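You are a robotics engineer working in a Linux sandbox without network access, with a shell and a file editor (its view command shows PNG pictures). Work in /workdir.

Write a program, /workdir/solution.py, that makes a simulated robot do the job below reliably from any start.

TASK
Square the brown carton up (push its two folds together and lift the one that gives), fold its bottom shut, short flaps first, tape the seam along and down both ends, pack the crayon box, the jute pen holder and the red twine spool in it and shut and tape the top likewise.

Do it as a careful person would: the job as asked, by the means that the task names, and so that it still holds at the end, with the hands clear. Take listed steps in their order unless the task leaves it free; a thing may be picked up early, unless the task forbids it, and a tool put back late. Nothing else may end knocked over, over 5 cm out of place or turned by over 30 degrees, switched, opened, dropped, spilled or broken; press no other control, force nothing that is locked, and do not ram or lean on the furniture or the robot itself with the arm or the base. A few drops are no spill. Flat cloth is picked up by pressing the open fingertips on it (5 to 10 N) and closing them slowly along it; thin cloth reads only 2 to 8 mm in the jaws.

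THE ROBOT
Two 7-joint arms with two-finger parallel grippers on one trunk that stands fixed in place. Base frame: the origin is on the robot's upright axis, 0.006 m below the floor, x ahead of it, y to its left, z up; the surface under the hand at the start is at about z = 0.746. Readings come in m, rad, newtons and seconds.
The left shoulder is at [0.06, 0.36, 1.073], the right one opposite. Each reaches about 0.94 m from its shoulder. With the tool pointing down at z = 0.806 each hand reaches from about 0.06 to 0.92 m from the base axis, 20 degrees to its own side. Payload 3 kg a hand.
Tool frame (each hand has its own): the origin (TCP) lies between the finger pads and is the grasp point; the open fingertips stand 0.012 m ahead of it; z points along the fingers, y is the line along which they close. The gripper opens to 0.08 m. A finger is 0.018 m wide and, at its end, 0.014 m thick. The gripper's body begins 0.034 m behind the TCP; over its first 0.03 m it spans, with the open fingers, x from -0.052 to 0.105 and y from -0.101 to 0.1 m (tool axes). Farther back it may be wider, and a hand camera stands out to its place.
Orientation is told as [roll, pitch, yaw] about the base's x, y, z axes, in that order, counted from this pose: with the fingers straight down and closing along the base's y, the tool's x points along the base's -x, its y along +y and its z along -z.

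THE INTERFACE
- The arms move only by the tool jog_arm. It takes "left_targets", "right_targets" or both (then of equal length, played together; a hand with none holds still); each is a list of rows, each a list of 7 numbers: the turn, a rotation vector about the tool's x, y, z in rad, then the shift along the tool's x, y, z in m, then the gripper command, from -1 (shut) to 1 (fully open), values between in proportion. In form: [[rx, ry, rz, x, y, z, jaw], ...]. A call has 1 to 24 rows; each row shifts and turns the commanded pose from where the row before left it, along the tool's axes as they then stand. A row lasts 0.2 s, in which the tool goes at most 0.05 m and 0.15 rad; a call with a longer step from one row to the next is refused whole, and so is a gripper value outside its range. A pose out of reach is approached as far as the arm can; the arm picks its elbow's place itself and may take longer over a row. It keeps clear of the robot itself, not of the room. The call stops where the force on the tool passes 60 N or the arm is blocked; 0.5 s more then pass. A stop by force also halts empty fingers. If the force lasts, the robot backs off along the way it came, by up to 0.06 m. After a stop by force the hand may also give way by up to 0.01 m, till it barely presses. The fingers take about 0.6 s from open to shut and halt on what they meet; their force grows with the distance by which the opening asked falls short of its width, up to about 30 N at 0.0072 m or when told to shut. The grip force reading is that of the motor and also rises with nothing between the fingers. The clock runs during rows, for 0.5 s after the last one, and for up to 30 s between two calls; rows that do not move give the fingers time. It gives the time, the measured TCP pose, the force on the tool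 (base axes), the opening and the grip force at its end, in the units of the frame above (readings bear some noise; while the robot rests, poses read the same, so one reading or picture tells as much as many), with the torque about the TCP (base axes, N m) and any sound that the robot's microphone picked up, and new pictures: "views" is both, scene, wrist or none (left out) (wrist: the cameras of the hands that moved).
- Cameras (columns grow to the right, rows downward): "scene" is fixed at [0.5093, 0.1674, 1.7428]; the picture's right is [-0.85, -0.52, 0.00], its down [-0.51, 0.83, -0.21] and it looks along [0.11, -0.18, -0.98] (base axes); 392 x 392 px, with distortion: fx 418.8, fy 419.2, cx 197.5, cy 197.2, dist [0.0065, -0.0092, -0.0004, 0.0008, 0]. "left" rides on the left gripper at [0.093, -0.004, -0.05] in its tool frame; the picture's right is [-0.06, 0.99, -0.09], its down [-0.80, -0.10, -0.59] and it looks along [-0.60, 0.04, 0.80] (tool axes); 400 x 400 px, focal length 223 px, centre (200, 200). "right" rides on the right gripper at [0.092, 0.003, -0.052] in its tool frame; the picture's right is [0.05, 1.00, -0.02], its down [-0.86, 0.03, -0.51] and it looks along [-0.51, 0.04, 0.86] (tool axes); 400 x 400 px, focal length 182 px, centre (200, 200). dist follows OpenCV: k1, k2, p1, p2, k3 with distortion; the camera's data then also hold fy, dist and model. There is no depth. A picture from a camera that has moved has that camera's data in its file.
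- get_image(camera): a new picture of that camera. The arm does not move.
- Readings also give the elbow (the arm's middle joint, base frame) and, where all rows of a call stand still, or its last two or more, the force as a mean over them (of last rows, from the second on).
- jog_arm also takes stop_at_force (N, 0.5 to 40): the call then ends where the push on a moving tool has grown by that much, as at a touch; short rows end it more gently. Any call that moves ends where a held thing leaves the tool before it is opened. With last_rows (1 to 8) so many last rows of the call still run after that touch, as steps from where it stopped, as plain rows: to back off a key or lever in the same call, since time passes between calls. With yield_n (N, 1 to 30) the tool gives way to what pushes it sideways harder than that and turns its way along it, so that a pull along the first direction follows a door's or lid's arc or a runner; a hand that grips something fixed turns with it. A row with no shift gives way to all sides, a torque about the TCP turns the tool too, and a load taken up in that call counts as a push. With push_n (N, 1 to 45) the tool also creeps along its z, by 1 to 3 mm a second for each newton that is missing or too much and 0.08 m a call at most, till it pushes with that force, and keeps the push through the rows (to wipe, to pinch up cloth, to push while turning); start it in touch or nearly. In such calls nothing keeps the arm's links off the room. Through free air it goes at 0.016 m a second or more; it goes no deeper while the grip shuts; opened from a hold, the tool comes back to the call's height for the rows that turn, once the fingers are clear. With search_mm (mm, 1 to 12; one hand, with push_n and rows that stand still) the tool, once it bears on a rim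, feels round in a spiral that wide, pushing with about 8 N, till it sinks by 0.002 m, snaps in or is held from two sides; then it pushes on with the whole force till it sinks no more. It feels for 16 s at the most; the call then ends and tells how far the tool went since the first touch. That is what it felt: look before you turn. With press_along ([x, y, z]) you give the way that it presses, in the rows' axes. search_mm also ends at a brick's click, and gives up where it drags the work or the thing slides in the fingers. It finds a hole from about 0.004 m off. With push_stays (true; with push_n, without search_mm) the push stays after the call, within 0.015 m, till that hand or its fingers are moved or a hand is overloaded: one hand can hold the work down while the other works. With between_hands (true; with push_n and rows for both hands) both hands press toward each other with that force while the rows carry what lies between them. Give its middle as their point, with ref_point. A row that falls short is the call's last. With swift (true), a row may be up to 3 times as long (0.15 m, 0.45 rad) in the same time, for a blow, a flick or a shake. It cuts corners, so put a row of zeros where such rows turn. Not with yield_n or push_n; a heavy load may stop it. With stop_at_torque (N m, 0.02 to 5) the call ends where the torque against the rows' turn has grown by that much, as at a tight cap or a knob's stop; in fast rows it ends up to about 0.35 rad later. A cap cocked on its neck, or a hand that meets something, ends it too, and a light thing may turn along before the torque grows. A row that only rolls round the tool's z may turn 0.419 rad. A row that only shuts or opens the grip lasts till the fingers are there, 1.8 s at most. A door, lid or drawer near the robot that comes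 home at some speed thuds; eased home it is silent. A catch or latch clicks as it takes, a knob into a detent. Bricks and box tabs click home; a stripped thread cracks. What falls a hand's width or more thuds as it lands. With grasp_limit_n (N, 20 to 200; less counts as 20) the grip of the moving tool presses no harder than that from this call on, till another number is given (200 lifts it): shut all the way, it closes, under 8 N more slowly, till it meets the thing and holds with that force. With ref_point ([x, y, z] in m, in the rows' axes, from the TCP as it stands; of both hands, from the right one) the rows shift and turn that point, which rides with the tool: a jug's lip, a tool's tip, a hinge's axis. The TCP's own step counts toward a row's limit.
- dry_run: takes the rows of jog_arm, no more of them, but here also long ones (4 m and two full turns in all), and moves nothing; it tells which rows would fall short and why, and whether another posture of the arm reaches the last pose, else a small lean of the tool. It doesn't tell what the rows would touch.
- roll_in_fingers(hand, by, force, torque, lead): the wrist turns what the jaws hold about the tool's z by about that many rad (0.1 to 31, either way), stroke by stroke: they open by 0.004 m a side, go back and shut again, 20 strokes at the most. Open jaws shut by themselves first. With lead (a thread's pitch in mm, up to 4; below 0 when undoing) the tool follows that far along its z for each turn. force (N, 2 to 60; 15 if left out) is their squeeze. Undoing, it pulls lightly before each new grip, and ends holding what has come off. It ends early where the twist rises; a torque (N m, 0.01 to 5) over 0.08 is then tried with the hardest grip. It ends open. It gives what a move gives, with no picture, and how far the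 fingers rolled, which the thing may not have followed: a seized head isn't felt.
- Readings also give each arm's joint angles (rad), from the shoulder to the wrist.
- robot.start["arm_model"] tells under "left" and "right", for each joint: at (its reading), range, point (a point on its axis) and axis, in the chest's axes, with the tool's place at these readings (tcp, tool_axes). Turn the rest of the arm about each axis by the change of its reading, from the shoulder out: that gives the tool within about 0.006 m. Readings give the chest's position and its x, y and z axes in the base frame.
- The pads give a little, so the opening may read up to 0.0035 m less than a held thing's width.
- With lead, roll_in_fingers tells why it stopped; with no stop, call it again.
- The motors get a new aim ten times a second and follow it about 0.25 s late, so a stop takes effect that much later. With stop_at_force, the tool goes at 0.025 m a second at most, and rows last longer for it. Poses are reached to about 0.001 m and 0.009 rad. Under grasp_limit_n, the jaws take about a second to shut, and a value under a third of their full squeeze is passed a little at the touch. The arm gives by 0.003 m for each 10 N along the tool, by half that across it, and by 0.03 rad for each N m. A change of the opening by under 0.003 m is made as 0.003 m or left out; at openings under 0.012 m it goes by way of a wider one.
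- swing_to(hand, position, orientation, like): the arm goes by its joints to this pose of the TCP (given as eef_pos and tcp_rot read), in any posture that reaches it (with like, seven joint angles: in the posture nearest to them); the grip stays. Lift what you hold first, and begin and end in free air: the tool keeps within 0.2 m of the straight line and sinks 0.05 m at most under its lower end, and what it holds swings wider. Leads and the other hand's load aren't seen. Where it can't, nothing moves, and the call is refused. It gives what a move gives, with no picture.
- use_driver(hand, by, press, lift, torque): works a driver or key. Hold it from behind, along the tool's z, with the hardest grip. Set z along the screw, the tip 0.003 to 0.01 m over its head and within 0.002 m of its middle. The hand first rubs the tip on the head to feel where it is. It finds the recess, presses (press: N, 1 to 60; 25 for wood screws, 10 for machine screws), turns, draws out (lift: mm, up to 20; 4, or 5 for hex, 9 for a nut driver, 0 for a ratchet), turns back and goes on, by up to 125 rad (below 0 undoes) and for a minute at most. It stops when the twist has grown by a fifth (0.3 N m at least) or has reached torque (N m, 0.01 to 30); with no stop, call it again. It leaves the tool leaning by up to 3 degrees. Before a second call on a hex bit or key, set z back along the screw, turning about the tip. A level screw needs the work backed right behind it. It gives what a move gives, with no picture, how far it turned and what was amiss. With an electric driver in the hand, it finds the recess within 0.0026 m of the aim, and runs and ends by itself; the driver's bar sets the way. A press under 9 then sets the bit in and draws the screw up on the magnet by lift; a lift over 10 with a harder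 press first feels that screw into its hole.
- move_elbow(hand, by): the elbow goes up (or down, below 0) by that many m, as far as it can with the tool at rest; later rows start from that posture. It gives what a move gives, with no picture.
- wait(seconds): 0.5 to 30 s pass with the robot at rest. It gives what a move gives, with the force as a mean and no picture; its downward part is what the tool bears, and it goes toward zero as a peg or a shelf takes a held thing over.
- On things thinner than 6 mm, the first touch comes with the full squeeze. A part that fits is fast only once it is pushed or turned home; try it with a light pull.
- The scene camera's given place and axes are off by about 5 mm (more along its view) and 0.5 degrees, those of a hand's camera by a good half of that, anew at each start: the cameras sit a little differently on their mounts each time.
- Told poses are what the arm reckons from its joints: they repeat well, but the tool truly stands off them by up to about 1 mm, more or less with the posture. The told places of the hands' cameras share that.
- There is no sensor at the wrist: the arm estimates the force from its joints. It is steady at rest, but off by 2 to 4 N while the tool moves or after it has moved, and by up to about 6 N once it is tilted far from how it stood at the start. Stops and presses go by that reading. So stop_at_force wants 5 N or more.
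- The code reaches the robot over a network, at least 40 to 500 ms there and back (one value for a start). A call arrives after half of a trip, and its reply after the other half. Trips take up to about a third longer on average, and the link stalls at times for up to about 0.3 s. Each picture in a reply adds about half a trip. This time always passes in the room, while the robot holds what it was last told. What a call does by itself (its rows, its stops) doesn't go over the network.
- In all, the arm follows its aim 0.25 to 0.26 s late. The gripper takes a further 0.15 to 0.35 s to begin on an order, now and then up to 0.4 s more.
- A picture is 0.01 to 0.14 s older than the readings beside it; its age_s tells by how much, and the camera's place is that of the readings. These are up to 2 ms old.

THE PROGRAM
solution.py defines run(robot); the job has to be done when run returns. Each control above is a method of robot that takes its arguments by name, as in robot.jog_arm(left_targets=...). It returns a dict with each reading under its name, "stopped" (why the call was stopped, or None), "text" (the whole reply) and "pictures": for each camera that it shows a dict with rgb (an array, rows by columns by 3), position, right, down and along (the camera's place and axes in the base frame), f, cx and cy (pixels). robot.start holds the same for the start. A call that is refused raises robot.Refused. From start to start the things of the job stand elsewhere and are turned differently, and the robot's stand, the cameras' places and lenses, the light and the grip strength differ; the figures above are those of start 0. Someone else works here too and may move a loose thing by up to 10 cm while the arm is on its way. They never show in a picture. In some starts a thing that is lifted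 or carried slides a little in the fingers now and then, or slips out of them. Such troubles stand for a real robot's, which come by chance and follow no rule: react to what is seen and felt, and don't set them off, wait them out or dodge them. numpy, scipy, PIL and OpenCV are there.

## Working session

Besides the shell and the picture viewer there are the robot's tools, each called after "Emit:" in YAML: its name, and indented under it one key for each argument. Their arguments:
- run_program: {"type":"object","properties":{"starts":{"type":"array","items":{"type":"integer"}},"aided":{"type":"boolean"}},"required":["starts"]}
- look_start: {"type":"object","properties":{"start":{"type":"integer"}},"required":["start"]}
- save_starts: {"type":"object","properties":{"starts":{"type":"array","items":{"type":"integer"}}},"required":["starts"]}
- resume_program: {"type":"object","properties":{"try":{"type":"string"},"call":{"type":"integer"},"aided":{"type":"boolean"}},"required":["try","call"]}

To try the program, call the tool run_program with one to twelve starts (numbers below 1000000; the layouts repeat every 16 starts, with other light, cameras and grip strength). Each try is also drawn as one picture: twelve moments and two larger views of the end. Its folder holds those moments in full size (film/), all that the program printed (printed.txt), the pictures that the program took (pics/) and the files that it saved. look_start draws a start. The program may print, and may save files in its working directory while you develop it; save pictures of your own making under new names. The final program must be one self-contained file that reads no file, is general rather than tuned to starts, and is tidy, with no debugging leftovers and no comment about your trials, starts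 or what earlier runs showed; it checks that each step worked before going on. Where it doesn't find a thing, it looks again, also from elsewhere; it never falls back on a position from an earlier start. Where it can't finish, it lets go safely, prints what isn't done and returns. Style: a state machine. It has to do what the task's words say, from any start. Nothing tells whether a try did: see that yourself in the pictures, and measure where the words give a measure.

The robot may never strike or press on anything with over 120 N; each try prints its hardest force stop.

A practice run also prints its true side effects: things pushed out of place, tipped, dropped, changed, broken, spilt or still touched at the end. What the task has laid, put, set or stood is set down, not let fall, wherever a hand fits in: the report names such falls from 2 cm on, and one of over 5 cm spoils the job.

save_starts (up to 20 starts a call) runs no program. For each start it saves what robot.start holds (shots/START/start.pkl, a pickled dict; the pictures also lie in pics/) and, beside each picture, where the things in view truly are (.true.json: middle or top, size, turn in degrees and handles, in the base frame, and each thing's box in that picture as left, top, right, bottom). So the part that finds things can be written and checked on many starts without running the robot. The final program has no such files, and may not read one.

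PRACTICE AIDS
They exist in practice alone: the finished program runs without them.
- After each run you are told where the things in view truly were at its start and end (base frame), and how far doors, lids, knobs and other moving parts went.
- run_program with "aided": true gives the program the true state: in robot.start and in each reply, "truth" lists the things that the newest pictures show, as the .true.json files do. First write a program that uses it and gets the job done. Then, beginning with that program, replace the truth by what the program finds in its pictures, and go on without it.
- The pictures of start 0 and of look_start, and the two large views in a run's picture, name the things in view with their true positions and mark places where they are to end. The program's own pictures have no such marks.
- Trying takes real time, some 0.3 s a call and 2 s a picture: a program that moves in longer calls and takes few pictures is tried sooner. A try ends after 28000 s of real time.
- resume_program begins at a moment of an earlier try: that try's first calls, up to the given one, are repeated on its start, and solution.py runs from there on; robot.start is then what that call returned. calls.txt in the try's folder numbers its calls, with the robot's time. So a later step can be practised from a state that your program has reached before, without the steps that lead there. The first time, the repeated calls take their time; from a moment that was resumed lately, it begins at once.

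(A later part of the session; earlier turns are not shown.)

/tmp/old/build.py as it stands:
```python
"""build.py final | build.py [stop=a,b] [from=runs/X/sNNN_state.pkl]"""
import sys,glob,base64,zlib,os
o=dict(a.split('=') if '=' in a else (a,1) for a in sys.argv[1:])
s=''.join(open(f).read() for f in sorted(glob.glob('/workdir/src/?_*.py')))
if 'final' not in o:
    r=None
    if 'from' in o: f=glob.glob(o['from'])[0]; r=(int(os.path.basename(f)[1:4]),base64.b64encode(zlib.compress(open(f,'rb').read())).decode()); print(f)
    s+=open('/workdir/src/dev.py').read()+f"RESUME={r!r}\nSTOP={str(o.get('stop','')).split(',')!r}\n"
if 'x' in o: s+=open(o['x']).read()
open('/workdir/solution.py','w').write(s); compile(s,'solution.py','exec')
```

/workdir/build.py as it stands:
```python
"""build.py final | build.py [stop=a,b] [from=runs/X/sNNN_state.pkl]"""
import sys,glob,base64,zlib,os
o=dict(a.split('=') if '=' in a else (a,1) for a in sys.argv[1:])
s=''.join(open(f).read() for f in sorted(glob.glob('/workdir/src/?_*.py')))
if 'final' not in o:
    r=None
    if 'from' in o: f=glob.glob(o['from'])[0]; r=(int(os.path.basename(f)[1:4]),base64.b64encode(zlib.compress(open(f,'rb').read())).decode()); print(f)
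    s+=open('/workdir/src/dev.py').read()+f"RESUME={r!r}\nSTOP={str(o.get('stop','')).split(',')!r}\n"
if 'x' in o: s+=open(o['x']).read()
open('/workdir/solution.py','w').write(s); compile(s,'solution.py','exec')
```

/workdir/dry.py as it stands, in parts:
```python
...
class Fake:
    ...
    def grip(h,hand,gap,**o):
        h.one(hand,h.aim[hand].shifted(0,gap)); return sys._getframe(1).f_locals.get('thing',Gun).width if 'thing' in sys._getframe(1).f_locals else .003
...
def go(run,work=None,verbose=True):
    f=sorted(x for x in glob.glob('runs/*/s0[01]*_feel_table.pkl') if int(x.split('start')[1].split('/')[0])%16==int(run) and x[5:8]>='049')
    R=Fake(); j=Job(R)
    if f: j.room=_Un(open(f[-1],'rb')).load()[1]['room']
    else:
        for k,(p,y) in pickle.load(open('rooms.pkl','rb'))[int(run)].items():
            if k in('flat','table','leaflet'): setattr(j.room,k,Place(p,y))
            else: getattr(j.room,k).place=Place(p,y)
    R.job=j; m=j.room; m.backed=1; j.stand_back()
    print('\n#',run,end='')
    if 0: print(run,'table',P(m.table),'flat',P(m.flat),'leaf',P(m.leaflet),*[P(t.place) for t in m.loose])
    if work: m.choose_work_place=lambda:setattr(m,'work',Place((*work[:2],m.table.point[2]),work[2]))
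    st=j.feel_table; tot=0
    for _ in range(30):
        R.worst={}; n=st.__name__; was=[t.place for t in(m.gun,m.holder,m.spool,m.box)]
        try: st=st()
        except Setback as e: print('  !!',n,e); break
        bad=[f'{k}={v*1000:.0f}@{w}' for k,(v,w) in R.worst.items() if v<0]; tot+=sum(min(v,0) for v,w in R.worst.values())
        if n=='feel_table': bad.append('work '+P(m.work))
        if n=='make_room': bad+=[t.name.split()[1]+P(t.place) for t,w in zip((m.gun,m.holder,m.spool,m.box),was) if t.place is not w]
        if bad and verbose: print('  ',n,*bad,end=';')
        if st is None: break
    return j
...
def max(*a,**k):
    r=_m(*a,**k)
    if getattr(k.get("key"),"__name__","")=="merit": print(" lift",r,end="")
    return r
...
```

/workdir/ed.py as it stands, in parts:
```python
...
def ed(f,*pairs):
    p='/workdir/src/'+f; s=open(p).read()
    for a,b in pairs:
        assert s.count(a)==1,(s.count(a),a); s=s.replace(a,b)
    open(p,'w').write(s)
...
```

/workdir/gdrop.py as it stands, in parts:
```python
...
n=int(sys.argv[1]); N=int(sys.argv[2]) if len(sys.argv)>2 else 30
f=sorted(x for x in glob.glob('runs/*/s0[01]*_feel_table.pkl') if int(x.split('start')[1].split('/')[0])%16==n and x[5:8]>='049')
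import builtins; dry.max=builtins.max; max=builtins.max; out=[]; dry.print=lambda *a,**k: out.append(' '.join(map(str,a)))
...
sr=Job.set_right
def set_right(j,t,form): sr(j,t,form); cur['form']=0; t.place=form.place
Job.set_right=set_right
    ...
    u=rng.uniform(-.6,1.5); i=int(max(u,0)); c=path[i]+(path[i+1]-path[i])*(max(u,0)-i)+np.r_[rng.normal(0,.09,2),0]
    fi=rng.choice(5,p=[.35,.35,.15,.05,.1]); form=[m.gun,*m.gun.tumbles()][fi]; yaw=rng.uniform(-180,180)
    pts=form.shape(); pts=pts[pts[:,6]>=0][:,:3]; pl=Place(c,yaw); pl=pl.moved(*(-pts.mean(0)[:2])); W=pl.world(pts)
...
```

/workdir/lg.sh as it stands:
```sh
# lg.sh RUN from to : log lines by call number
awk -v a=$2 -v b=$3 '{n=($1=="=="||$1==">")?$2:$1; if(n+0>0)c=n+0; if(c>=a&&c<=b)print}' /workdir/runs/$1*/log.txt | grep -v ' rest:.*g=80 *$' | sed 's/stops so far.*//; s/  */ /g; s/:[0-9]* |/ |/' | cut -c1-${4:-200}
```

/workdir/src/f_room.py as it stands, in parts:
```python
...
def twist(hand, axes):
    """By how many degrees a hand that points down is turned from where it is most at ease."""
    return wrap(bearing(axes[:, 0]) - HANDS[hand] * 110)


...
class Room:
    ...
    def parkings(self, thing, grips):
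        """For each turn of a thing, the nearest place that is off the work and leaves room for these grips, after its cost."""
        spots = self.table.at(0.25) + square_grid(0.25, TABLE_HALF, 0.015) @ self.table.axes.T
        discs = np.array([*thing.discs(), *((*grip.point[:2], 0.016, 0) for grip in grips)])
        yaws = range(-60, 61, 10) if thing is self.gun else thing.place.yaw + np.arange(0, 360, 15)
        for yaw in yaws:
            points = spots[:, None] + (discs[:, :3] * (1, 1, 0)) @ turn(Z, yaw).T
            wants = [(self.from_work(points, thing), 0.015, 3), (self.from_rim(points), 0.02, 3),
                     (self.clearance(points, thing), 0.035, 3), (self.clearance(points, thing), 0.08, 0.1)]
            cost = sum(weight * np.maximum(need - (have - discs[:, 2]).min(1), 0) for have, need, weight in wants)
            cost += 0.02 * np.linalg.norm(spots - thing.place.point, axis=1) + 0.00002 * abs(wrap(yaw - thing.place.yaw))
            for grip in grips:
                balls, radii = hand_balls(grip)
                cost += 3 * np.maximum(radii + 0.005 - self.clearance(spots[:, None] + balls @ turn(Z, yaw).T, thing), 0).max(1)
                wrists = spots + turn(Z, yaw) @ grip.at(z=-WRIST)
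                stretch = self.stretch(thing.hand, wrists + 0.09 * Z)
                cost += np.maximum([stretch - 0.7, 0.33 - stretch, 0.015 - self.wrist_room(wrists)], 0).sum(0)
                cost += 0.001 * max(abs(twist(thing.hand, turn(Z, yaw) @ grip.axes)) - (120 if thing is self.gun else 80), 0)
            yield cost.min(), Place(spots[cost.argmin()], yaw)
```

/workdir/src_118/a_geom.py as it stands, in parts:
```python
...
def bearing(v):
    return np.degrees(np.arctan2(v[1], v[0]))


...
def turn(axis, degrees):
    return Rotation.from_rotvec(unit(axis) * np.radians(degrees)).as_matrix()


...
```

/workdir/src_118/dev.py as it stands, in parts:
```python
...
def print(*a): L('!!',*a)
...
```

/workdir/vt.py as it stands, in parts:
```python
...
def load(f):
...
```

Emit:
resume_program:
  try: "119_start1021"
  call: 136
  aided: true

```text
start 1021: the program ran to its end; ended at 392 s after 85 calls; force stops 0; side effects: none; picture: runs/125_start1021/film.png
truly, at the start (base frame, m): brown carton middle [0.646, -0.039, 0.746], turned -77.0 degrees; crayon box middle [0.804, 0.195, 0.756], turned -46.0 degrees; brown carton inside top [0.6, -0.049, 0.822], turned -77.0 degrees; jute pen holder middle [0.722, 0.262, 0.776], turned 104.0 degrees; red twine spool middle [0.628, 0.211, 0.765], turned 102.0 degrees; brown carton back bottom flap middle [0.59, -0.205, 0.755], turned to 0.0 degrees (shut 90.0, open 0.0); brown carton front bottom flap middle [0.557, -0.059, 0.746], turned to 0.0 degrees (shut 90.0, open 0.0); brown carton left bottom flap middle [0.553, -0.024, 0.752], turned to 0.0 degrees (shut 90.0, open 0.0); brown carton right bottom flap middle [0.602, -0.239, 0.748], turned to -0.0 degrees (shut 90.0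, open 0.0); brown carton back wall middle [0.679, -0.185, 0.755], turned to 178.0 degrees (shut 90.0, open 0.0); brown carton left wall middle [0.638, -0.005, 0.752], turned to 2.0 degrees (shut 90.0, open 0.0); brown carton right wall middle [0.687, -0.219, 0.748], turned to 2.0 degrees (shut 90.0, open 0.0); brown carton back top flap middle [0.768, -0.165, 0.755], turned to 0.0 degrees (shut 90.0, open 0.0); brown carton left top flap middle [0.724, 0.015, 0.752], turned to 0.0 degrees (shut 90.0, open 0.0); brown carton front top flap middle [0.735, -0.019, 0.746], turned to 0.0 degrees (shut 90.0, open 0.0)
truly, at the end (base frame, m): brown carton middle [0.625, 0.059, 0.873], turned 168.0 degrees; crayon box middle [0.804, 0.195, 0.756], turned -46.0 degrees; jute pen holder middle [0.582, 0.329, 0.776], turned 105.0 degrees; red twine spool middle [0.716, 0.334, 0.765], turned 101.0 degrees; brown carton back bottom flap middle [0.591, -0.064, 0.953], turned to 44.9 degrees (shut 90.0, open 0.0); brown carton front bottom flap middle [0.619, 0.032, 0.953], turned to 45.0 degrees (shut 90.0, open 0.0); brown carton right bottom flap middle [0.533, -0.002, 0.921], turned to 92.0 degrees (shut 90.0, open 0.0); brown carton back wall middle [0.586, -0.09, 0.873], turned to 92.6 degrees (shut 90.0, open 0.0); brown carton right wall middle [0.496, 0.008, 0.873], turned to 87.4 degrees (shut 90.0, open 0.0); brown carton left bottom flap middle [0.677, -0.03, 0.922], turned to 89.5 degrees (shut 90.0, open 0.0); brown carton right top flap middle [0.496, 0.008, 0.785], turned to 0.0 degrees (shut 90.0, open 0.0); brown carton back top flap middle [0.586, -0.09, 0.781], turned to -0.2 degrees (shut 90.0, open 0.0); brown carton left wall middle [0.714, -0.04, 0.873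], turned to 87.4 degrees (shut 90.0, open 0.0); brown carton front top flap middle [0.624, 0.058, 0.781], turned to 0.8 degrees (shut 90.0, open 0.0)
truly, parts that move: brown carton back bottom flap turns from 90 (shut) to 0 (open) degrees: 0 at the start, 0 to 44.9 on the way, 44.9 at the end; brown carton front bottom flap turns from 90 (shut) to 0 (open) degrees: 0 at the start, 0 to 45 on the way, 45 at the end; brown carton left bottom flap turns from 90 (shut) to 0 (open) degrees: 0 at the start, 0 to 89.5 on the way, 89.5 at the end; brown carton right bottom flap turns from 90 (shut) to 0 (open) degrees: -0 at the start, -0 to 92 on the way, 92 at the end; brown carton back wall turns from 90 (shut) to 0 (open) degrees: 178 at the start, 92.6 to 178 on the way, 92.6 at the end; brown carton left wall turns from 90 (shut) to 0 (open) degrees: 2 at the start, 2 to 87.4 on the way, 87.4 at the end; brown carton right wall turns from 90 (shut) to 0 (open) degrees: 2 at the start, 2 to 87.4 on the way, 87.4 at the end; brown carton back top flap turns from 90 (shut) to 0 (open) degrees: 0 at the start, -0.2 to 0 on the way, -0.2 at the end
```

```bash
cd /workdir && cp solution_119.py solution.py; for r in $(ls -d runs/*|sort -V|tail -2|xargs -n1 basename); do echo "# $r"; bash lg.sh $r 0 900 190 | grep -v "polish\|make_way\|look_down\|let_go\|find \|approach"; done
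```

```text
# 124_start1017
== 541 recover t=921 BT=90 FT=90 LT=90 RT=91 LW=87 carton:462,117,796/-4/t90 wall:457,-37,796/0 gun:617,-514,769/73/t176
 > 546 fitted 0.34 along 460,39,742/-4.9 (90, 90, 90, 90) skew -2 moved 0,1 err 1,-1
== 546 retrieve t=926 BT=90 FT=90 LT=90 RT=91 LW=87
!! the leaflet has been pushed by 0.05 m
 > 552 hunt FlippedGun 589,-548,742/71.7
 562 take | r 568,-617,765 F=0,0,2 g=60 
 563 take | r 567,-617,766 F=-1,0,2 g=22 T=-0.47 
 565 set_right | r 652,-358,1056 F=0,0,-4 g=22 T=-0.01 gun:682,-321,943/72/t114 leaflet:878,-128,874/-96
 566 set_right | r 817,-512,1056 F=0,-1,-5 g=22 T=-0.08 gun:857,-487,942/10/t71
 569 set_right | r 511,-566,822 F=-1,0,0 g=22 T=-0.09 gun:632,-527,798/10/t11
 570 put | r 499,-568,791 F=1,0,1 g=22 T=-0.32 gun:622,-529,782/10/t5
 571 put | r 500,-568,770 F=-1,-1,0 g=22 T=-0.23 gun:622,-529,771/10
 572 put | r 500,-568,769 F=0,-1,1 g=36 
 573 put | r 500,-567,969 F=0,0,0 g=36 
== 573 retrieve t=993 BT=90 FT=90 LT=90 RT=91 LW=87
 > 579 hunt Gun 584,-553,742/9.8
== 582 recover t=1004 BT=90 FT=90 LT=90 RT=91 LW=87
 > 587 fitted 0.33 along 460,39,742/-4.8 (90, 90, 90, 90) skew -2 moved 0,1 err 1,-1
== 587 check_tape t=1012 BT=90 FT=90 LT=90 RT=91 LW=87
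!! Not done: shutting and taping the top, putting the tape gun back
== end 587 BT=90 FT=90 LT=90 RT=91 LW=87
# 125_start1021
== 134 recover t=246 BB=45 FB=45 LB=90 RB=92 FT=1 LW=87 carton:625,59,873/168/t90 wall:586,-90,873/0 gun:871,-152,773/138 box:804,195,756/-46 spool:716,334,765/101 holder:582,329,776/105
 > 139 fitted 0.43 along 604,-17,744/-12.4 (90, 165, 45, 45) skew 2 moved 0,-3 err -1,-1
== 139 retrieve t=252 BB=45 FB=45 LB=90 RB=92 FT=1 LW=87
!! the leaflet has been pushed by 0.09 m
 146 stand_back | l 320,320,1150 F=0,0,0 g=80 | r 321,-321,1151 F=0,-1,0 g=80 
 > 155 hunt Gun 915,-165,744/139.2
 164 draw_near | r 853,-121,828 F=1,-1,-2 g=20 T=-0.11 
 165 draw_near | r 853,-121,813 e=1,0,7 r=0 F=1,0,0 g=20 T=-0.02 row 19 (right hand): changed by as much as was asked; the co 
 166 draw_near | r 824,-205,829 F=2,-1,-1 g=20 T=-0.00 gun:845,-232,773/143
 167 draw_near | r 823,-206,1008 F=2,0,-1 g=20 T=0.01 
== 167 retrieve t=307 BB=45 FB=45 LB=90 RB=92 FT=1 LW=87
 170 unwind | r 745,-265,1053 F=0,0,-1 g=80 
 > 174 hunt Gun 889,-242,744/144.4
 184 take | r 906,-256,778 F=1,0,0 g=55 
 185 take | r 905,-257,780 e=-1,-1,2 r=0 F=3,0,3 g=22 T=0.14 gun:843,-240,787/149/t29
 186 put | r 866,-336,797 F=2,0,-4 g=22 T=-0.17 gun:804,-319,802/149/t30
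 187 put | r 866,-337,780 e=0,0,5 r=1 F=1,0,-3 g=22 T=-0.13 row 8 (right hand): changed by as much as was asked; the com gun:804,-319,788/149/t29
 188 put | r 866,-337,780 F=1,1,0 g=36 gun:807,-306,773/140
 189 put | r 842,-367,851 F=1,1,0 g=36 
 190 put | r 838,-368,1050 e=-5,-1,-1 r=1 F=1,-1,-1 g=36 
== 190 retrieve t=345 BB=45 FB=45 LB=90 RB=92 FT=1 LW=87
 > 196 hunt Gun 850,-318,744/141.6
 207 take | r 842,-313,774 F=0,0,1 g=60 
 208 take | r 842,-314,774 F=-2,0,5 g=22 T=-0.10 
 210 park | r 753,-314,858 F=-1,-1,-4 g=22 T=-0.08 gun:782,-291,857/9
 211 put | r 754,-313,793 F=0,0,-3 g=22 T=-0.11 gun:782,-291,792/10
 212 put | r 754,-312,774 e=1,1,3 r=0 F=0,0,1 g=22 T=-0.13 gun:782,-290,773/10
 213 put | r 753,-312,774 e=0,1,3 r=0 F=0,0,0 g=36 
 214 put | r 753,-313,971 F=0,-1,1 g=36 
== 214 recover t=384 BB=45 FB=45 LB=90 RB=92 FT=1 LW=87
 > 219 fitted 0.43 along 605,-16,744/-12.2 (90, 162, 45, 45) skew 2 moved 0,0 err -1,-1
== 219 fold_long t=392 BB=45 FB=45 LB=90 RB=92 FT=1 LW=87
!! Not done: shutting and taping the bottom, packing the crayon box, packing the twine spool, packing the pen holder, shutting and taping the top, putting the tape gun back
== end 219 BB=45 FB=45 LB=90 RB=92 FT=1 LW=87
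```

```bash
cd /workdir; export OMP_NUM_THREADS=1; (for n in 9 12 6; do timeout 180 python3 gdrop.py $n 16; done > /tmp/ga.txt 2>&1) & (for n in 8 15 7; do timeout 180 python3 gdrop.py $n 16; done > /tmp/gb.txt 2>&1) & wait; cat /tmp/ga.txt /tmp/gb.txt | wc -l; cat /tmp/ga.txt /tmp/gb.txt | grep -v "setbacks 0$" | cut -c1-210
```

```text
96
9 form 2 [ 449 -307  742]/78 ok parks 0 setbacks 0 lwall=-167@make_way:4 lsill=-77@make_way:4
9 form 0 [ 481 -152  742]/-23 ok parks 1 setbacks 0 lwall=-167@make_way:4 lsill=-77@make_way:4
9 form 2 [ 637 -424  742]/174 ok parks 0 setbacks 0 lwall=-167@make_way:4 lsill=-77@make_way:4
9 form 4 [ 633 -579  742]/138 ok parks 0 setbacks 0 lwall=-167@make_way:4 lsill=-77@make_way:4
9 form 4 [ 509 -241  742]/-148 ok parks 0 setbacks 0 lwall=-167@make_way:4 lsill=-77@make_way:4
9 form 2 [ 520 -643  742]/-110 ok parks 0 setbacks 0 lwall=-167@make_way:4 lsill=-77@make_way:4
9 form 0 [ 605 -405  742]/-99 ok parks 1 setbacks 0 lwall=-167@make_way:4 lsill=-77@make_way:4
9 form 0 [ 707 -455  742]/155 ok parks 1 setbacks 0 lwall=-167@make_way:4 lsill=-77@make_way:4
9 form 1 [331 -67 742]/34 ok parks 0 setbacks 0 lwall=-167@make_way:4 lsill=-77@make_way:4
9 form 1 [ 664 -552  742]/108 ok parks 0 setbacks 0 lwall=-167@make_way:4 lsill=-77@make_way:4
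9 form 0 [ 701 -538  742]/-115 ok parks 1 setbacks 0 lwall=-167@make_way:4 lsill=-77@make_way:4
9 form 1 [ 442 -372  742]/49 ok parks 0 setbacks 0 lwall=-167@make_way:4 lsill=-77@make_way:4
9 form 1 [ 559 -492  742]/-160 ok parks 0 setbacks 0 lwall=-167@make_way:4 lsill=-77@make_way:4
9 form 2 [ 645 -579  742]/38 ok parks 0 setbacks 0 lwall=-167@make_way:4 lsill=-77@make_way:4
9 form 1 [ 507 -460  742]/20 ok parks 0 setbacks 0 lwall=-167@make_way:4 lsill=-77@make_way:4
9 form 1 [ 372 -304  742]/56 ok parks 0 setbacks 0 lwall=-167@make_way:4 lsill=-77@make_way:4
12 form 4 [620 -86 742]/160 FAIL ['retrieve: the tape gun is out of reach'] parks 0 setbacks 4
8 form 1 [ 327 -644  734]/53 ok parks 2 setbacks 0 rIK=-111@put:6
8 form 1 [ 184 -725  734]/-4 ok parks 1 setbacks 0 rIK=-22@set_right:9
7 form 3 [ 721 -376  734]/-50 FAIL ['retrieve: the tape gun is out of reach'] parks 0 setbacks 4 rIK=-274@rest:5
7 form 3 [ 500 -168  734]/51 FAIL ['retrieve: the tape gun is out of reach'] parks 0 setbacks 4
```

```bash
cd /workdir && sed -n '4,7p' runs/124_start1017/joints.txt | cut -c1-110; export OMP_NUM_THREADS=1; rm -rf /tmp/old && mkdir /tmp/old && cp dry.py gdrop.py kin.py rooms.pkl /tmp/old/ && cp -r src_118 /tmp/old/src && ln -s /workdir/runs /workdir/shots /tmp/old/; sed -i 's/p=\[.35,.35,.15,.05,.1\]/p=[0,1,0,0,0] if len(sys.argv)>3 else [.35,.35,.15,.05,.1]/' gdrop.py /tmp/old/gdrop.py; (cd /tmp/old; for n in 8 9 0 3 14; do timeout 110 python3 gdrop.py $n 20 f; done > /tmp/ga.txt 2>&1) & (for n in 8 9 0 3 14; do timeout 110 python3 gdrop.py $n 20 f; done > /tmp/gb.txt 2>&1) & wait; for f in /tmp/ga.txt /tmp/gb.txt; do echo "## $f $(wc -l < $f)"; sed 's/ lwall=[^ ]*make_way:4 lsill=[^ ]*//' $f | grep -v "setbacks 0$" | cut -c1-170; done
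```

```text
547 [0.346, -0.913, -0.192, 2.817, -0.098, 1.164, -0.702] [-0.123, 0.443, 1.33] [0.579, -0.649, 0.185, 2.665, 
548 [0.346, -0.911, -0.188, 2.815, -0.098, 1.164, -0.698] [-0.1229, 0.442, 1.3311] [0.23, -0.183, -0.428, 2.31
549 [0.346, -0.911, -0.188, 2.815, -0.098, 1.164, -0.698] [-0.1229, 0.442, 1.3311] [0.29, -0.19, -0.485, 2.313
551 [0.346, -0.911, -0.188, 2.815, -0.098, 1.164, -0.698] [-0.1229, 0.442, 1.3311] [0.136, -0.178, -0.339, 2.3
## /tmp/ga.txt 100
8 form 1 [ 207 -980  734]/133 ok parks 0 setbacks 0 rIK=-27@put:12
8 form 1 [ 284 -809  734]/113 ok parks 0 setbacks 0 rIK=-209@put:6
8 form 1 [ 327 -644  734]/53 ok parks 2 setbacks 0 rIK=-116@put:6
8 form 1 [ 184 -725  734]/-4 ok parks 1 setbacks 0 rIK=-8@put:12
8 form 1 [ 429 -643  734]/77 ok parks 0 setbacks 0 rIK=-209@put:6
8 form 1 [ 522 -588  734]/93 ok parks 0 setbacks 0 rIK=-209@put:6
8 form 1 [ 132 -764  734]/5 ok parks 0 setbacks 0 rIK=-142@put:6
9 form 1 [ 486 -122  742]/-23 ok parks 0 setbacks 0 rbody=-91@put:11
14 form 1 [ 412 -386  738]/51 ok parks 0 setbacks 0 lwall=-84@make_way:4
14 form 1 [ 541 -260  738]/26 ok parks 0 setbacks 0 lwall=-84@make_way:4
14 form 1 [ 429 -182  738]/-36 ok parks 0 setbacks 0 lwall=-84@make_way:4
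14 form 1 [ 551 -243  738]/-72 ok parks 0 setbacks 0 lwall=-84@make_way:4
14 form 1 [ 588 -374  738]/61 ok parks 0 setbacks 0 lwall=-84@make_way:4
14 form 1 [ 745 -533  738]/-169 ok parks 0 setbacks 0 lwall=-84@make_way:4
14 form 1 [ 584 -315  738]/152 ok parks 0 setbacks 0 lwall=-84@make_way:4
14 form 1 [ 611 -318  738]/84 ok parks 0 setbacks 0 lwall=-84@make_way:4
14 form 1 [ 726 -263  738]/179 ok parks 0 setbacks 0 lwall=-84@make_way:4
14 form 1 [ 603 -186  738]/-153 ok parks 0 setbacks 0 lwall=-84@make_way:4
14 form 1 [ 566 -336  738]/-64 ok parks 0 setbacks 0 lwall=-84@make_way:4
14 form 1 [ 531 -226  738]/-128 ok parks 0 setbacks 0 lwall=-84@make_way:4
14 form 1 [ 553 -229  738]/-125 ok parks 0 setbacks 0 lwall=-84@make_way:4
14 form 1 [ 644 -403  738]/171 ok parks 0 setbacks 0 lwall=-84@make_way:4
14 form 1 [ 586 -316  738]/-13 ok parks 0 setbacks 0 lwall=-84@make_way:4
14 form 1 [ 740 -369  738]/-38 ok parks 0 setbacks 0 lwall=-84@make_way:4
14 form 1 [ 397 -244  738]/-39 ok parks 0 setbacks 0 lwall=-84@make_way:4
14 form 1 [ 493 -385  738]/-77 ok parks 0 setbacks 0 lwall=-84@make_way:4
14 form 1 [ 666 -336  738]/-93 ok parks 0 setbacks 0 lwall=-84@make_way:4
14 form 1 [ 660 -380  738]/176 ok parks 0 setbacks 0 lwall=-84@make_way:4
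## /tmp/gb.txt 100
8 form 1 [ 284 -809  734]/113 ok parks 0 setbacks 0 rIK=-202@put:6
8 form 1 [ 327 -644  734]/53 ok parks 2 setbacks 0 rIK=-111@put:6
8 form 1 [ 184 -725  734]/-4 ok parks 1 setbacks 0 rIK=-22@set_right:9
8 form 1 [ 429 -643  734]/77 ok parks 0 setbacks 0 rIK=-202@put:6
8 form 1 [ 522 -588  734]/93 ok parks 0 setbacks 0 rIK=-211@put:6
8 form 1 [ 254 -738  734]/-43 ok parks 0 setbacks 0 rbody=-6@approach:7
8 form 1 [ 132 -764  734]/5 ok parks 0 setbacks 0 rIK=-140@put:6
9 form 1 [ 486 -122  742]/-23 ok parks 0 setbacks 0 rbody=-91@put:11
14 form 1 [ 412 -386  738]/51 ok parks 0 setbacks 0 lwall=-84@make_way:4
14 form 1 [ 541 -260  738]/26 ok parks 0 setbacks 0 lwall=-84@make_way:4
14 form 1 [ 429 -182  738]/-36 ok parks 0 setbacks 0 lwall=-84@make_way:4
14 form 1 [ 551 -243  738]/-72 ok parks 0 setbacks 0 lwall=-84@make_way:4
14 form 1 [ 588 -374  738]/61 ok parks 0 setbacks 0 lwall=-84@make_way:4
14 form 1 [ 745 -533  738]/-169 ok parks 0 setbacks 0 lwall=-84@make_way:4
14 form 1 [ 584 -315  738]/152 ok parks 0 setbacks 0 lwall=-84@make_way:4
14 form 1 [ 611 -318  738]/84 ok parks 0 setbacks 0 lwall=-84@make_way:4
14 form 1 [ 726 -263  738]/179 ok parks 0 setbacks 0 lwall=-84@make_way:4
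14 form 1 [ 603 -186  738]/-153 ok parks 0 setbacks 0 lwall=-84@make_way:4
14 form 1 [ 566 -336  738]/-64 ok parks 0 setbacks 0 lwall=-84@make_way:4
14 form 1 [ 531 -226  738]/-128 ok parks 0 setbacks 0 lwall=-84@make_way:4
14 form 1 [ 553 -229  738]/-125 ok parks 0 setbacks 0 lwall=-84@make_way:4
14 form 1 [ 644 -403  738]/171 ok parks 0 setbacks 0 lwall=-84@make_way:4
14 form 1 [ 586 -316  738]/-13 ok parks 0 setbacks 0 lwall=-84@make_way:4
14 form 1 [ 740 -369  738]/-38 ok parks 0 setbacks 0 lwall=-84@make_way:4
14 form 1 [ 397 -244  738]/-39 ok parks 0 setbacks 0 lwall=-84@make_way:4
14 form 1 [ 493 -385  738]/-77 ok parks 0 setbacks 0 lwall=-84@make_way:4
14 form 1 [ 666 -336  738]/-93 ok parks 0 setbacks 0 lwall=-84@make_way:4
14 form 1 [ 660 -380  738]/176 ok parks 0 setbacks 0 lwall=-84@make_way:4
```

```bash
cd /workdir && export OMP_NUM_THREADS=1; sed 's/^def set_right(j,t,form): sr(j,t,form);/def set_right(j,t,form): sr(j,t,form); print("  laid",P(form.place),"twist %.0f"%twist("right",j.hands.aim["right"].axes),j.hands.aim["right"].point,j.hands.robot.q["right"]);/' gdrop.py > /tmp/g2.py; cp /tmp/g2.py g2.py; timeout 300 python3 g2.py 8 20 f | cut -c1-150 | paste - - ; python3 -c "
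import pickle;from kin import Arm
a=Arm(pickle.load(open('shots/0/start.pkl','rb')),'right');print(a.lo,a.hi)"
```

```text
  laid [ 182 -949  734]/-30 twist 80 [ 0.11 -0.91  0.96] [-2.76  0.55  1.35  2.16 -0.66  0.96 -3.65]	8 form 1 [ 207 -980  734]/133 ok parks 0 setbacks 0
  laid [ 158 -834  734]/10 twist 120 [ 0.07 -0.85  0.96] [ 0.29 -1.73 -1.27  2.32 -1.51  1.95 -3.65]	8 form 1 [ 284 -809  734]/113 ok parks 0 setbacks 0 rIK=-202@put:6
  laid [ 208 -797  734]/10 twist 120 [ 0.12 -0.81  0.96] [ 0.3  -1.73 -1.28  2.4  -1.48  1.92 -3.65]	8 form 1 [ 327 -644  734]/53 ok parks 2 setbacks 0 rIK=-111@put:6
  laid [ 210 -818  734]/-60 twist 50 [ 0.17 -0.74  0.96] [-1.97 -0.36  0.7   2.68  0.33  0.77 -3.64]	8 form 1 [ 243 -795  734]/-17 ok parks 0 setbacks 0
  laid [ 163 -780  734]/-50 twist -120 [ 0.11 -0.71  0.96] [-0.72 -0.55 -0.79  2.79 -0.52  0.84 -0.18]	8 form 1 [ 514 -554  734]/-45 ok parks 0 setbacks 0
  laid [ 163 -780  734]/-50 twist -120 [ 0.11 -0.71  0.96] [-0.72 -0.55 -0.78  2.79 -0.52  0.83 -0.18]	8 form 1 [ 504 -570  734]/-81 ok parks 0 setbacks 0
  laid [ 320 -848  734]/60 twist -10 [ 0.28 -0.92  0.96] [-0.85  0.31 -0.38  1.98  0.15  0.88 -2.35]	8 form 1 [ 410 -801  734]/-93 ok parks 0 setbacks 0
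  laid [ 191 -745  734]/0 twist 110 [ 0.1  -0.75  0.96] [ 0.05 -1.73 -1.28  2.58 -1.41  1.86 -3.65]	8 form 1 [ 184 -725  734]/-4 ok parks 1 setbacks 0 rIK=-22@set_right:9
  laid [ 215 -860  734]/-60 twist 50 [ 0.17 -0.78  0.96] [-2.27 -0.27  0.97  2.56  0.32  0.77 -3.65]	8 form 1 [ 277 -920  734]/141 ok parks 0 setbacks 0
  laid [ 163 -780  734]/-50 twist -120 [ 0.11 -0.71  0.96] [-0.7  -0.56 -0.8   2.79 -0.54  0.84 -0.17]	8 form 1 [ 459 -588  734]/-126 ok parks 0 setbacks 0
  laid [ 320 -848  734]/60 twist -10 [ 0.28 -0.92  0.96] [ 0.83 -0.78 -1.84  1.92 -0.85  1.13 -1.72]	8 form 1 [ 626 -454  734]/171 ok parks 0 setbacks 0
  laid [ 320 -848  734]/60 twist -10 [ 0.28 -0.92  0.96] [ 0.82 -0.79 -1.84  1.92 -0.86  1.14 -1.72]	8 form 1 [ 475 -556  734]/161 ok parks 0 setbacks 0
  laid [ 320 -848  734]/60 twist -10 [ 0.28 -0.92  0.96] [-0.7   0.33 -0.53  1.98  0.22  0.89 -2.4 ]	8 form 1 [ 589 -636  734]/-144 ok parks 0 setbacks 0
  laid [ 320 -848  734]/60 twist -10 [ 0.28 -0.92  0.96] [-0.66  0.34 -0.58  1.97  0.24  0.89 -2.41]	8 form 1 [ 480 -545  734]/-175 ok parks 0 setbacks 0
  laid [ 158 -834  734]/10 twist 120 [ 0.07 -0.85  0.96] [ 0.29 -1.73 -1.27  2.32 -1.51  1.95 -3.65]	8 form 1 [ 429 -643  734]/77 ok parks 0 setbacks 0 rIK=-202@put:6
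  laid [ 192 -937  734]/-30 twist 80 [ 0.12 -0.89  0.96] [-2.79  0.52  1.38  2.2  -0.64  0.94 -3.64]	8 form 1 [ 292 -903  734]/81 ok parks 0 setbacks 0
  laid [ 158 -834  734]/10 twist 120 [ 0.07 -0.85  0.96] [ 0.29 -1.73 -1.27  2.32 -1.51  1.95 -3.65]	8 form 1 [ 522 -588  734]/93 ok parks 0 setbacks 0 rIK=-211@put:6
  laid [ 165 -802  734]/-50 twist -120 [ 0.11 -0.73  0.96] [ 0.84  0.52 -2.23  2.72  0.56  0.84 -0.98]	8 form 1 [ 254 -738  734]/-43 ok parks 0 setbacks 0 rbody=-6@approach:7
  laid [ 194 -862  734]/-50 twist -120 [ 0.14 -0.8   0.96] [-0.48 -0.24 -0.93  2.55 -0.28  0.76 -0.32]	8 form 1 [ 342 -692  734]/-125 ok parks 1 setbacks 0
  laid [ 114 -818  734]/0 twist 110 [ 0.03 -0.82  0.96] [ 0.11 -1.73 -1.27  2.39 -1.48  1.93 -3.65]	8 form 1 [ 132 -764  734]/5 ok parks 0 setbacks 0 rIK=-140@put:6
[-2.86234 -1.72788 -2.86234  0.10472 -2.86234 -0.57596 -3.64774] [2.86234 1.72788 2.86234 3.03687 2.86234 3.12414 2.07694]
```

```bash
cd /workdir && export OMP_NUM_THREADS=1; python3 - <<'E'
from ed import *
ed('f_room.py',('''                cost += 0.001 * max(abs(twist(thing.hand, turn(Z, yaw) @ grip.axes)) - (120 if thing is self.gun else 80), 0)
''','''                roll = twist(thing.hand, turn(Z, yaw) @ grip.axes)
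                cost += 0.001 * max(abs(roll) - (120 if thing is self.gun else 80), 0)
                cost += 0.001 * np.maximum(abs(roll - bearing((wrists - self.SHOULDERS[thing.hand]).T)) - 130, 0)
'''))
E
(timeout 400 python3 g2.py 8 20 f | cut -c1-150 | paste - - > /tmp/ga.txt) & (for n in 9 12 6 0 3; do timeout 100 python3 gdrop.py $n 14 f; done > /tmp/gb.txt 2>&1) & wait; cat /tmp/ga.txt; wc -l /tmp/gb.txt;  sed 's/ lwall=[^ ]*make_way:4 lsill=[^ ]*//' /tmp/gb.txt | grep -v "setbacks 0$" | cut -c1-170; bash dryall.sh 8 9; cd /tmp/old; for n in 8 9; do python3 dry.py $n | sed 's/  */ /g; s/make_room //g; s/feel_table //' | cut -c1-520; done
```

```text
  laid [ 203 -851  734]/-60 twist 50 [ 0.16 -0.77  0.96] [-2.12 -0.27  0.8   2.59  0.28  0.76 -3.64]	8 form 1 [ 207 -980  734]/133 ok parks 0 setbacks 0
  laid [ 222 -827  734]/-60 twist 50 [ 0.18 -0.75  0.96] [-2.03 -0.33  0.78  2.65  0.34  0.77 -3.62]	8 form 1 [ 284 -809  734]/113 ok parks 0 setbacks 0
  laid [ 227 -869  734]/-60 twist 50 [ 0.18 -0.79  0.96] [-1.79 -0.14  0.5   2.53  0.1   0.74 -3.46]	8 form 1 [ 327 -644  734]/53 ok parks 1 setbacks 0
  laid [ 210 -818  734]/-60 twist 50 [ 0.17 -0.74  0.96] [-1.97 -0.36  0.7   2.68  0.33  0.77 -3.64]	8 form 1 [ 243 -795  734]/-17 ok parks 0 setbacks 0
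  laid [ 163 -780  734]/-50 twist -120 [ 0.11 -0.71  0.96] [-0.72 -0.55 -0.79  2.79 -0.52  0.84 -0.18]	8 form 1 [ 514 -554  734]/-45 ok parks 0 setbacks 0
  laid [ 163 -780  734]/-50 twist -120 [ 0.11 -0.71  0.96] [-0.72 -0.55 -0.78  2.79 -0.52  0.83 -0.18]	8 form 1 [ 504 -570  734]/-81 ok parks 0 setbacks 0
  laid [ 320 -848  734]/60 twist -10 [ 0.28 -0.92  0.96] [-0.85  0.31 -0.38  1.98  0.15  0.88 -2.35]	8 form 1 [ 410 -801  734]/-93 ok parks 0 setbacks 0
  laid [ 182 -757  734]/-60 twist 50 [ 0.14 -0.68  0.96] [ 0.32  0.14 -1.75  2.48 -2.86 -0.58 -0.6 ]	8 form 1 [ 184 -725  734]/-4 ok parks 1 setbacks 0 rIK=-252@look_down:7
  laid [ 215 -860  734]/-60 twist 50 [ 0.17 -0.78  0.96] [-2.27 -0.27  0.97  2.56  0.32  0.77 -3.65]	8 form 1 [ 277 -920  734]/141 ok parks 0 setbacks 0
  laid [ 163 -780  734]/-50 twist -120 [ 0.11 -0.71  0.96] [-0.7  -0.56 -0.8   2.79 -0.54  0.84 -0.17]	8 form 1 [ 459 -588  734]/-126 ok parks 0 setbacks 0
  laid [ 320 -848  734]/60 twist -10 [ 0.28 -0.92  0.96] [ 0.83 -0.78 -1.84  1.92 -0.85  1.13 -1.72]	8 form 1 [ 626 -454  734]/171 ok parks 0 setbacks 0
  laid [ 320 -848  734]/60 twist -10 [ 0.28 -0.92  0.96] [ 0.82 -0.79 -1.84  1.92 -0.86  1.14 -1.72]	8 form 1 [ 475 -556  734]/161 ok parks 0 setbacks 0
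  laid [ 320 -848  734]/60 twist -10 [ 0.28 -0.92  0.96] [-0.7   0.33 -0.53  1.98  0.22  0.89 -2.4 ]	8 form 1 [ 589 -636  734]/-144 ok parks 0 setbacks 0
  laid [ 320 -848  734]/60 twist -10 [ 0.28 -0.92  0.96] [-0.66  0.34 -0.58  1.97  0.24  0.89 -2.41]	8 form 1 [ 480 -545  734]/-175 ok parks 0 setbacks 0
  laid [ 210 -818  734]/-60 twist 50 [ 0.17 -0.74  0.96] [-1.97 -0.36  0.7   2.68  0.33  0.77 -3.64]	8 form 1 [ 429 -643  734]/77 ok parks 0 setbacks 0
  laid [ 215 -860  734]/-60 twist 50 [ 0.17 -0.78  0.96] [-1.87 -0.18  0.57  2.56  0.15  0.74 -3.52]	8 form 1 [ 292 -903  734]/81 ok parks 0 setbacks 0
  laid [ 210 -818  734]/-60 twist 50 [ 0.17 -0.74  0.96] [-1.97 -0.36  0.7   2.68  0.33  0.77 -3.64]	8 form 1 [ 522 -588  734]/93 ok parks 0 setbacks 0
  laid [ 165 -802  734]/-50 twist -120 [ 0.11 -0.73  0.96] [ 0.84  0.52 -2.23  2.72  0.56  0.84 -0.98]	8 form 1 [ 254 -738  734]/-43 ok parks 0 setbacks 0 rbody=-6@approach:7
  laid [ 194 -862  734]/-50 twist -120 [ 0.14 -0.8   0.96] [-0.48 -0.24 -0.93  2.55 -0.28  0.76 -0.32]	8 form 1 [ 342 -692  734]/-125 ok parks 1 setbacks 0
  laid [ 163 -780  734]/-60 twist 50 [ 0.12 -0.7   0.96] [ 0.2   0.12 -1.7   2.45 -2.86 -0.58 -0.66]	8 form 1 [ 132 -764  734]/5 ok parks 0 setbacks 0 rIK=-279@approach:7
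70 /tmp/gb.txt
9 form 1 [ 486 -122  742]/-23 ok parks 0 setbacks 0 rbody=-91@put:11

# 8 work [ 554 -260 734]/2; lift 0.085 gun[ 238 -782 734]/-50; lift 0.02 holder[ 242 -632 734]/-38; lift 0.02 spool[ 734 -180 734]/-38; lift 0.15 box[ 468 -927 734]/18; stand_up lsill=-19@roll_over:29; tape rq4=-3@lay_leg:7; tip_on_end lsill=-19@roll_over:23; pack rsill=-32@approach:7; tape rleaf=-23@lay_leg:7;
# 9 work [459 40 742]/-4; lift 0.085 gun[ 531 -471 742]/-10; lift 0.02 holder[620 379 742]/-5; lift 0.02 spool[656 104 742]/-5; square lwall=-4@square:34; stand_up lwall=-178@roll_over:23 lsill=-117@roll_over:23 lq3=-3@rest:5 lq2=-5@roll_over:23; fold_short lwall=-166@fold_short:14 lsill=-79@fold_short:14; turn_along lwall=-164@swivel:8 lsill=-82@swivel:8; fold_long lwall=-160@fold_long:6 lsill=-64@fold_long:6; tape lwall=-164@tape:5 lsill=-91@leave_seam:2 rq5=-0@lay_leg:7; check_tape lwall=-150@rest:5 lsill=-82@re

# 8 work [ 554 -260 734]/2; lift 0.085 gun[ 238 -782 734]/-50; lift 0.02 holder[ 242 -632 734]/-38; lift 0.02 spool[ 734 -180 734]/-38; lift 0.15 box[ 468 -927 734]/18; stand_up lsill=-19@roll_over:29; tape rq4=-3@lay_leg:7; tip_on_end lsill=-19@roll_over:23; pack rsill=-32@approach:7; tape rleaf=-23@lay_leg:7;

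# 9 work [459 40 742]/-4; lift 0.085 gun[ 531 -471 742]/-10; lift 0.02 holder[620 379 742]/-5; lift 0.02 spool[656 104 742]/-5; square lwall=-2@square:33; stand_up lwall=-178@roll_over:23 lsill=-117@roll_over:23 lq3=-4@rest:5 lq2=-5@roll_over:23; fold_short lwall=-166@fold_short:14 lsill=-79@fold_short:14; turn_along lwall=-164@swivel:8 lsill=-82@swivel:8; fold_long lwall=-160@fold_long:6 lsill=-64@fold_long:6; tape lwall=-164@tape:5 lsill=-91@leave_seam:2 rq5=-0@lay_leg:7; check_tape lwall=-150@rest:5 lsill=-82@re
```

```bash
cd /workdir && ls && diff -rq src src_118; cp -r src src_126 && python3 build.py final && wc solution.py && python3 -m py_compile solution.py && diff solution_119.py solution.py
```

```text
build.py
disp.py
disp2.py
dry.py
dryall.sh
e1.py
e_data.py
e_flip.py
e_flip0.py
e_long.py
e_long0.py
e_pack.py
e_short.py
e_spread.py
e_square.py
e_stand.py
e_tape1.py
e_tape2.py
e_tape3.py
ed.py
endpics.py
endv.py
expo.py
fake.py
final_113.py
fs.py
g2.py
gain.py
gam.py
gd.sh
gdrop.py
geo.py
grid.py
h0.pkl
h1.pkl
h2.pkl
inj.py
jq.py
kin.py
l0.pkl
l0.png
last.sh
lay.py
legs.py
lg.sh
lib0.py
lib1.py
log.txt
map.py
marg.py
mkrooms.py
mont.py
montr.py
ov.py
pics
prof.pkl
pv.py
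r0.pkl
r0.png
rooms.pkl
runs
s0.pkl
s0.png
s1.pkl
s1.png
s2.pkl
s2.png
shots
sm.sh
snd.py
solution.py
solution_119.py
src
src_073
src_079
src_086
src_092
src_098
src_101
src_103
src_106
src_111
src_113
src_118
start0
state.pkl
t.py
t2.py
t3.py
t4.py
t5.py
t6.py
t68.py
tch.py
tl.sh
topf.py
tr.py
tv.py
ua.py
v
vt.py
wp.py
x.py
x1.py
x_rel.py
x_sync.py
Files src/f_room.py and src_118/f_room.py differ
Files src/g_job.py and src_118/g_job.py differ
 1861 10933 94336 solution.py
807,808c807,808
<         # Its foot is dragged a little on the way down, so that it cannot stand against the hand like a strut.
<         down = [raised(angle, turn(Y, -angle / 3) @ turn(Z, 180) @ grip.axes, 0.05) for angle in range(90, -1, -10)]
---
>         # The hand leans back and drags the foot a little on the way down, so that the gun cannot stand like a strut.
>         down = [raised(angle, turn(Y, -min(0.7 * angle, 45)) @ turn(Z, 180) @ grip.axes, 0.05) for angle in range(90, -1, -10)]
855a856,863
>     def follow_leaflet(self, views):
>         """Takes note if the views show that the leaflet has been pushed, as by a falling thing."""
>         was = search(views, LEAFLET, self.leaflet, square_grid(0.006, 0.006, 0.006), 0.006, 2, 2, 1)[0][0]
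>         score, place = search(views, LEAFLET, self.leaflet, square_grid(0.12, 0.12, 0.024), 0.024, 35, 7)[0]
>         if score > max(was + 0.1, 0.35):
>             print(f"the leaflet has been pushed by {place.distance(self.leaflet):.2f} m")
>             self.leaflet = place
> 
1003c1011,1013
<                 cost += 0.001 * max(abs(twist(thing.hand, turn(Z, yaw) @ grip.axes)) - (120 if thing is self.gun else 80), 0)
---
>                 roll = twist(thing.hand, turn(Z, yaw) @ grip.axes)
>                 cost += 0.001 * max(abs(roll) - (120 if thing is self.gun else 80), 0)
>                 cost += 0.001 * np.maximum(abs(roll - bearing((wrists - self.SHOULDERS[thing.hand]).T)) - 130, 0)
1094a1105,1106
>         spot = self.room.lookout(hand, place.point)
>         self.hands.one(hand, Frame(spot, tool_axes(-Z, self.hands.aim[hand].axes[:, 0]), OPEN))
1096c1108
<             self.hands.one(hand, Frame(self.room.lookout(hand, place.point), tool_axes(-Z, camera), OPEN))
---
>             self.hands.one(hand, Frame(spot, tool_axes(-Z, camera), OPEN))
1109c1121,1123
<             score, place, form = self.seek(forms, list(self.look_down(place)), near=place)
---
>             views = list(self.look_down(place))
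>             self.room.follow_leaflet(views)
>             score, place, form = self.seek(forms, views, near=place)
1327c1341,1342
<         through([(2, -0.015, 0.15), (2, -0.008, 0.02), (2, -0.008)], 0.03)
---
>         through([(2, -0.015, 0.15), (2, -0.008, 0.02), (2, -0.008, 0.008)], 0.03)
>         through([(2, -0.008)], 0.001)
1754a1770,1773
>         def merit(shift):
>             return sum(min(0.02, *self.clearance(form.hull() + part, form), 0.02 + self.from_carton(hand, pose.shifted(part)))
>                        for part in np.outer((0.25, 0.5, 0.75, 1), shift))
> 
1758,1759c1777
<         pull = max((0.09 * toward(homeward + off) for off in (0, -25, 25, -50, 50)), key=lambda shift: min(
<             0.02, *self.clearance(form.hull() + shift, form), 0.02 + self.from_carton(hand, pose.shifted(shift))))
---
>         pull = max((0.09 * toward(homeward + off) for off in (0, -25, 25, -50, 50)), key=merit)
1768c1786
<         hands.one(hand, pose.shifted(pull + 0.2 * Z))
---
>         hands.trail.clear()
1769a1788
>         hands.one(hand, pose.shifted(pull + 0.2 * Z))
```

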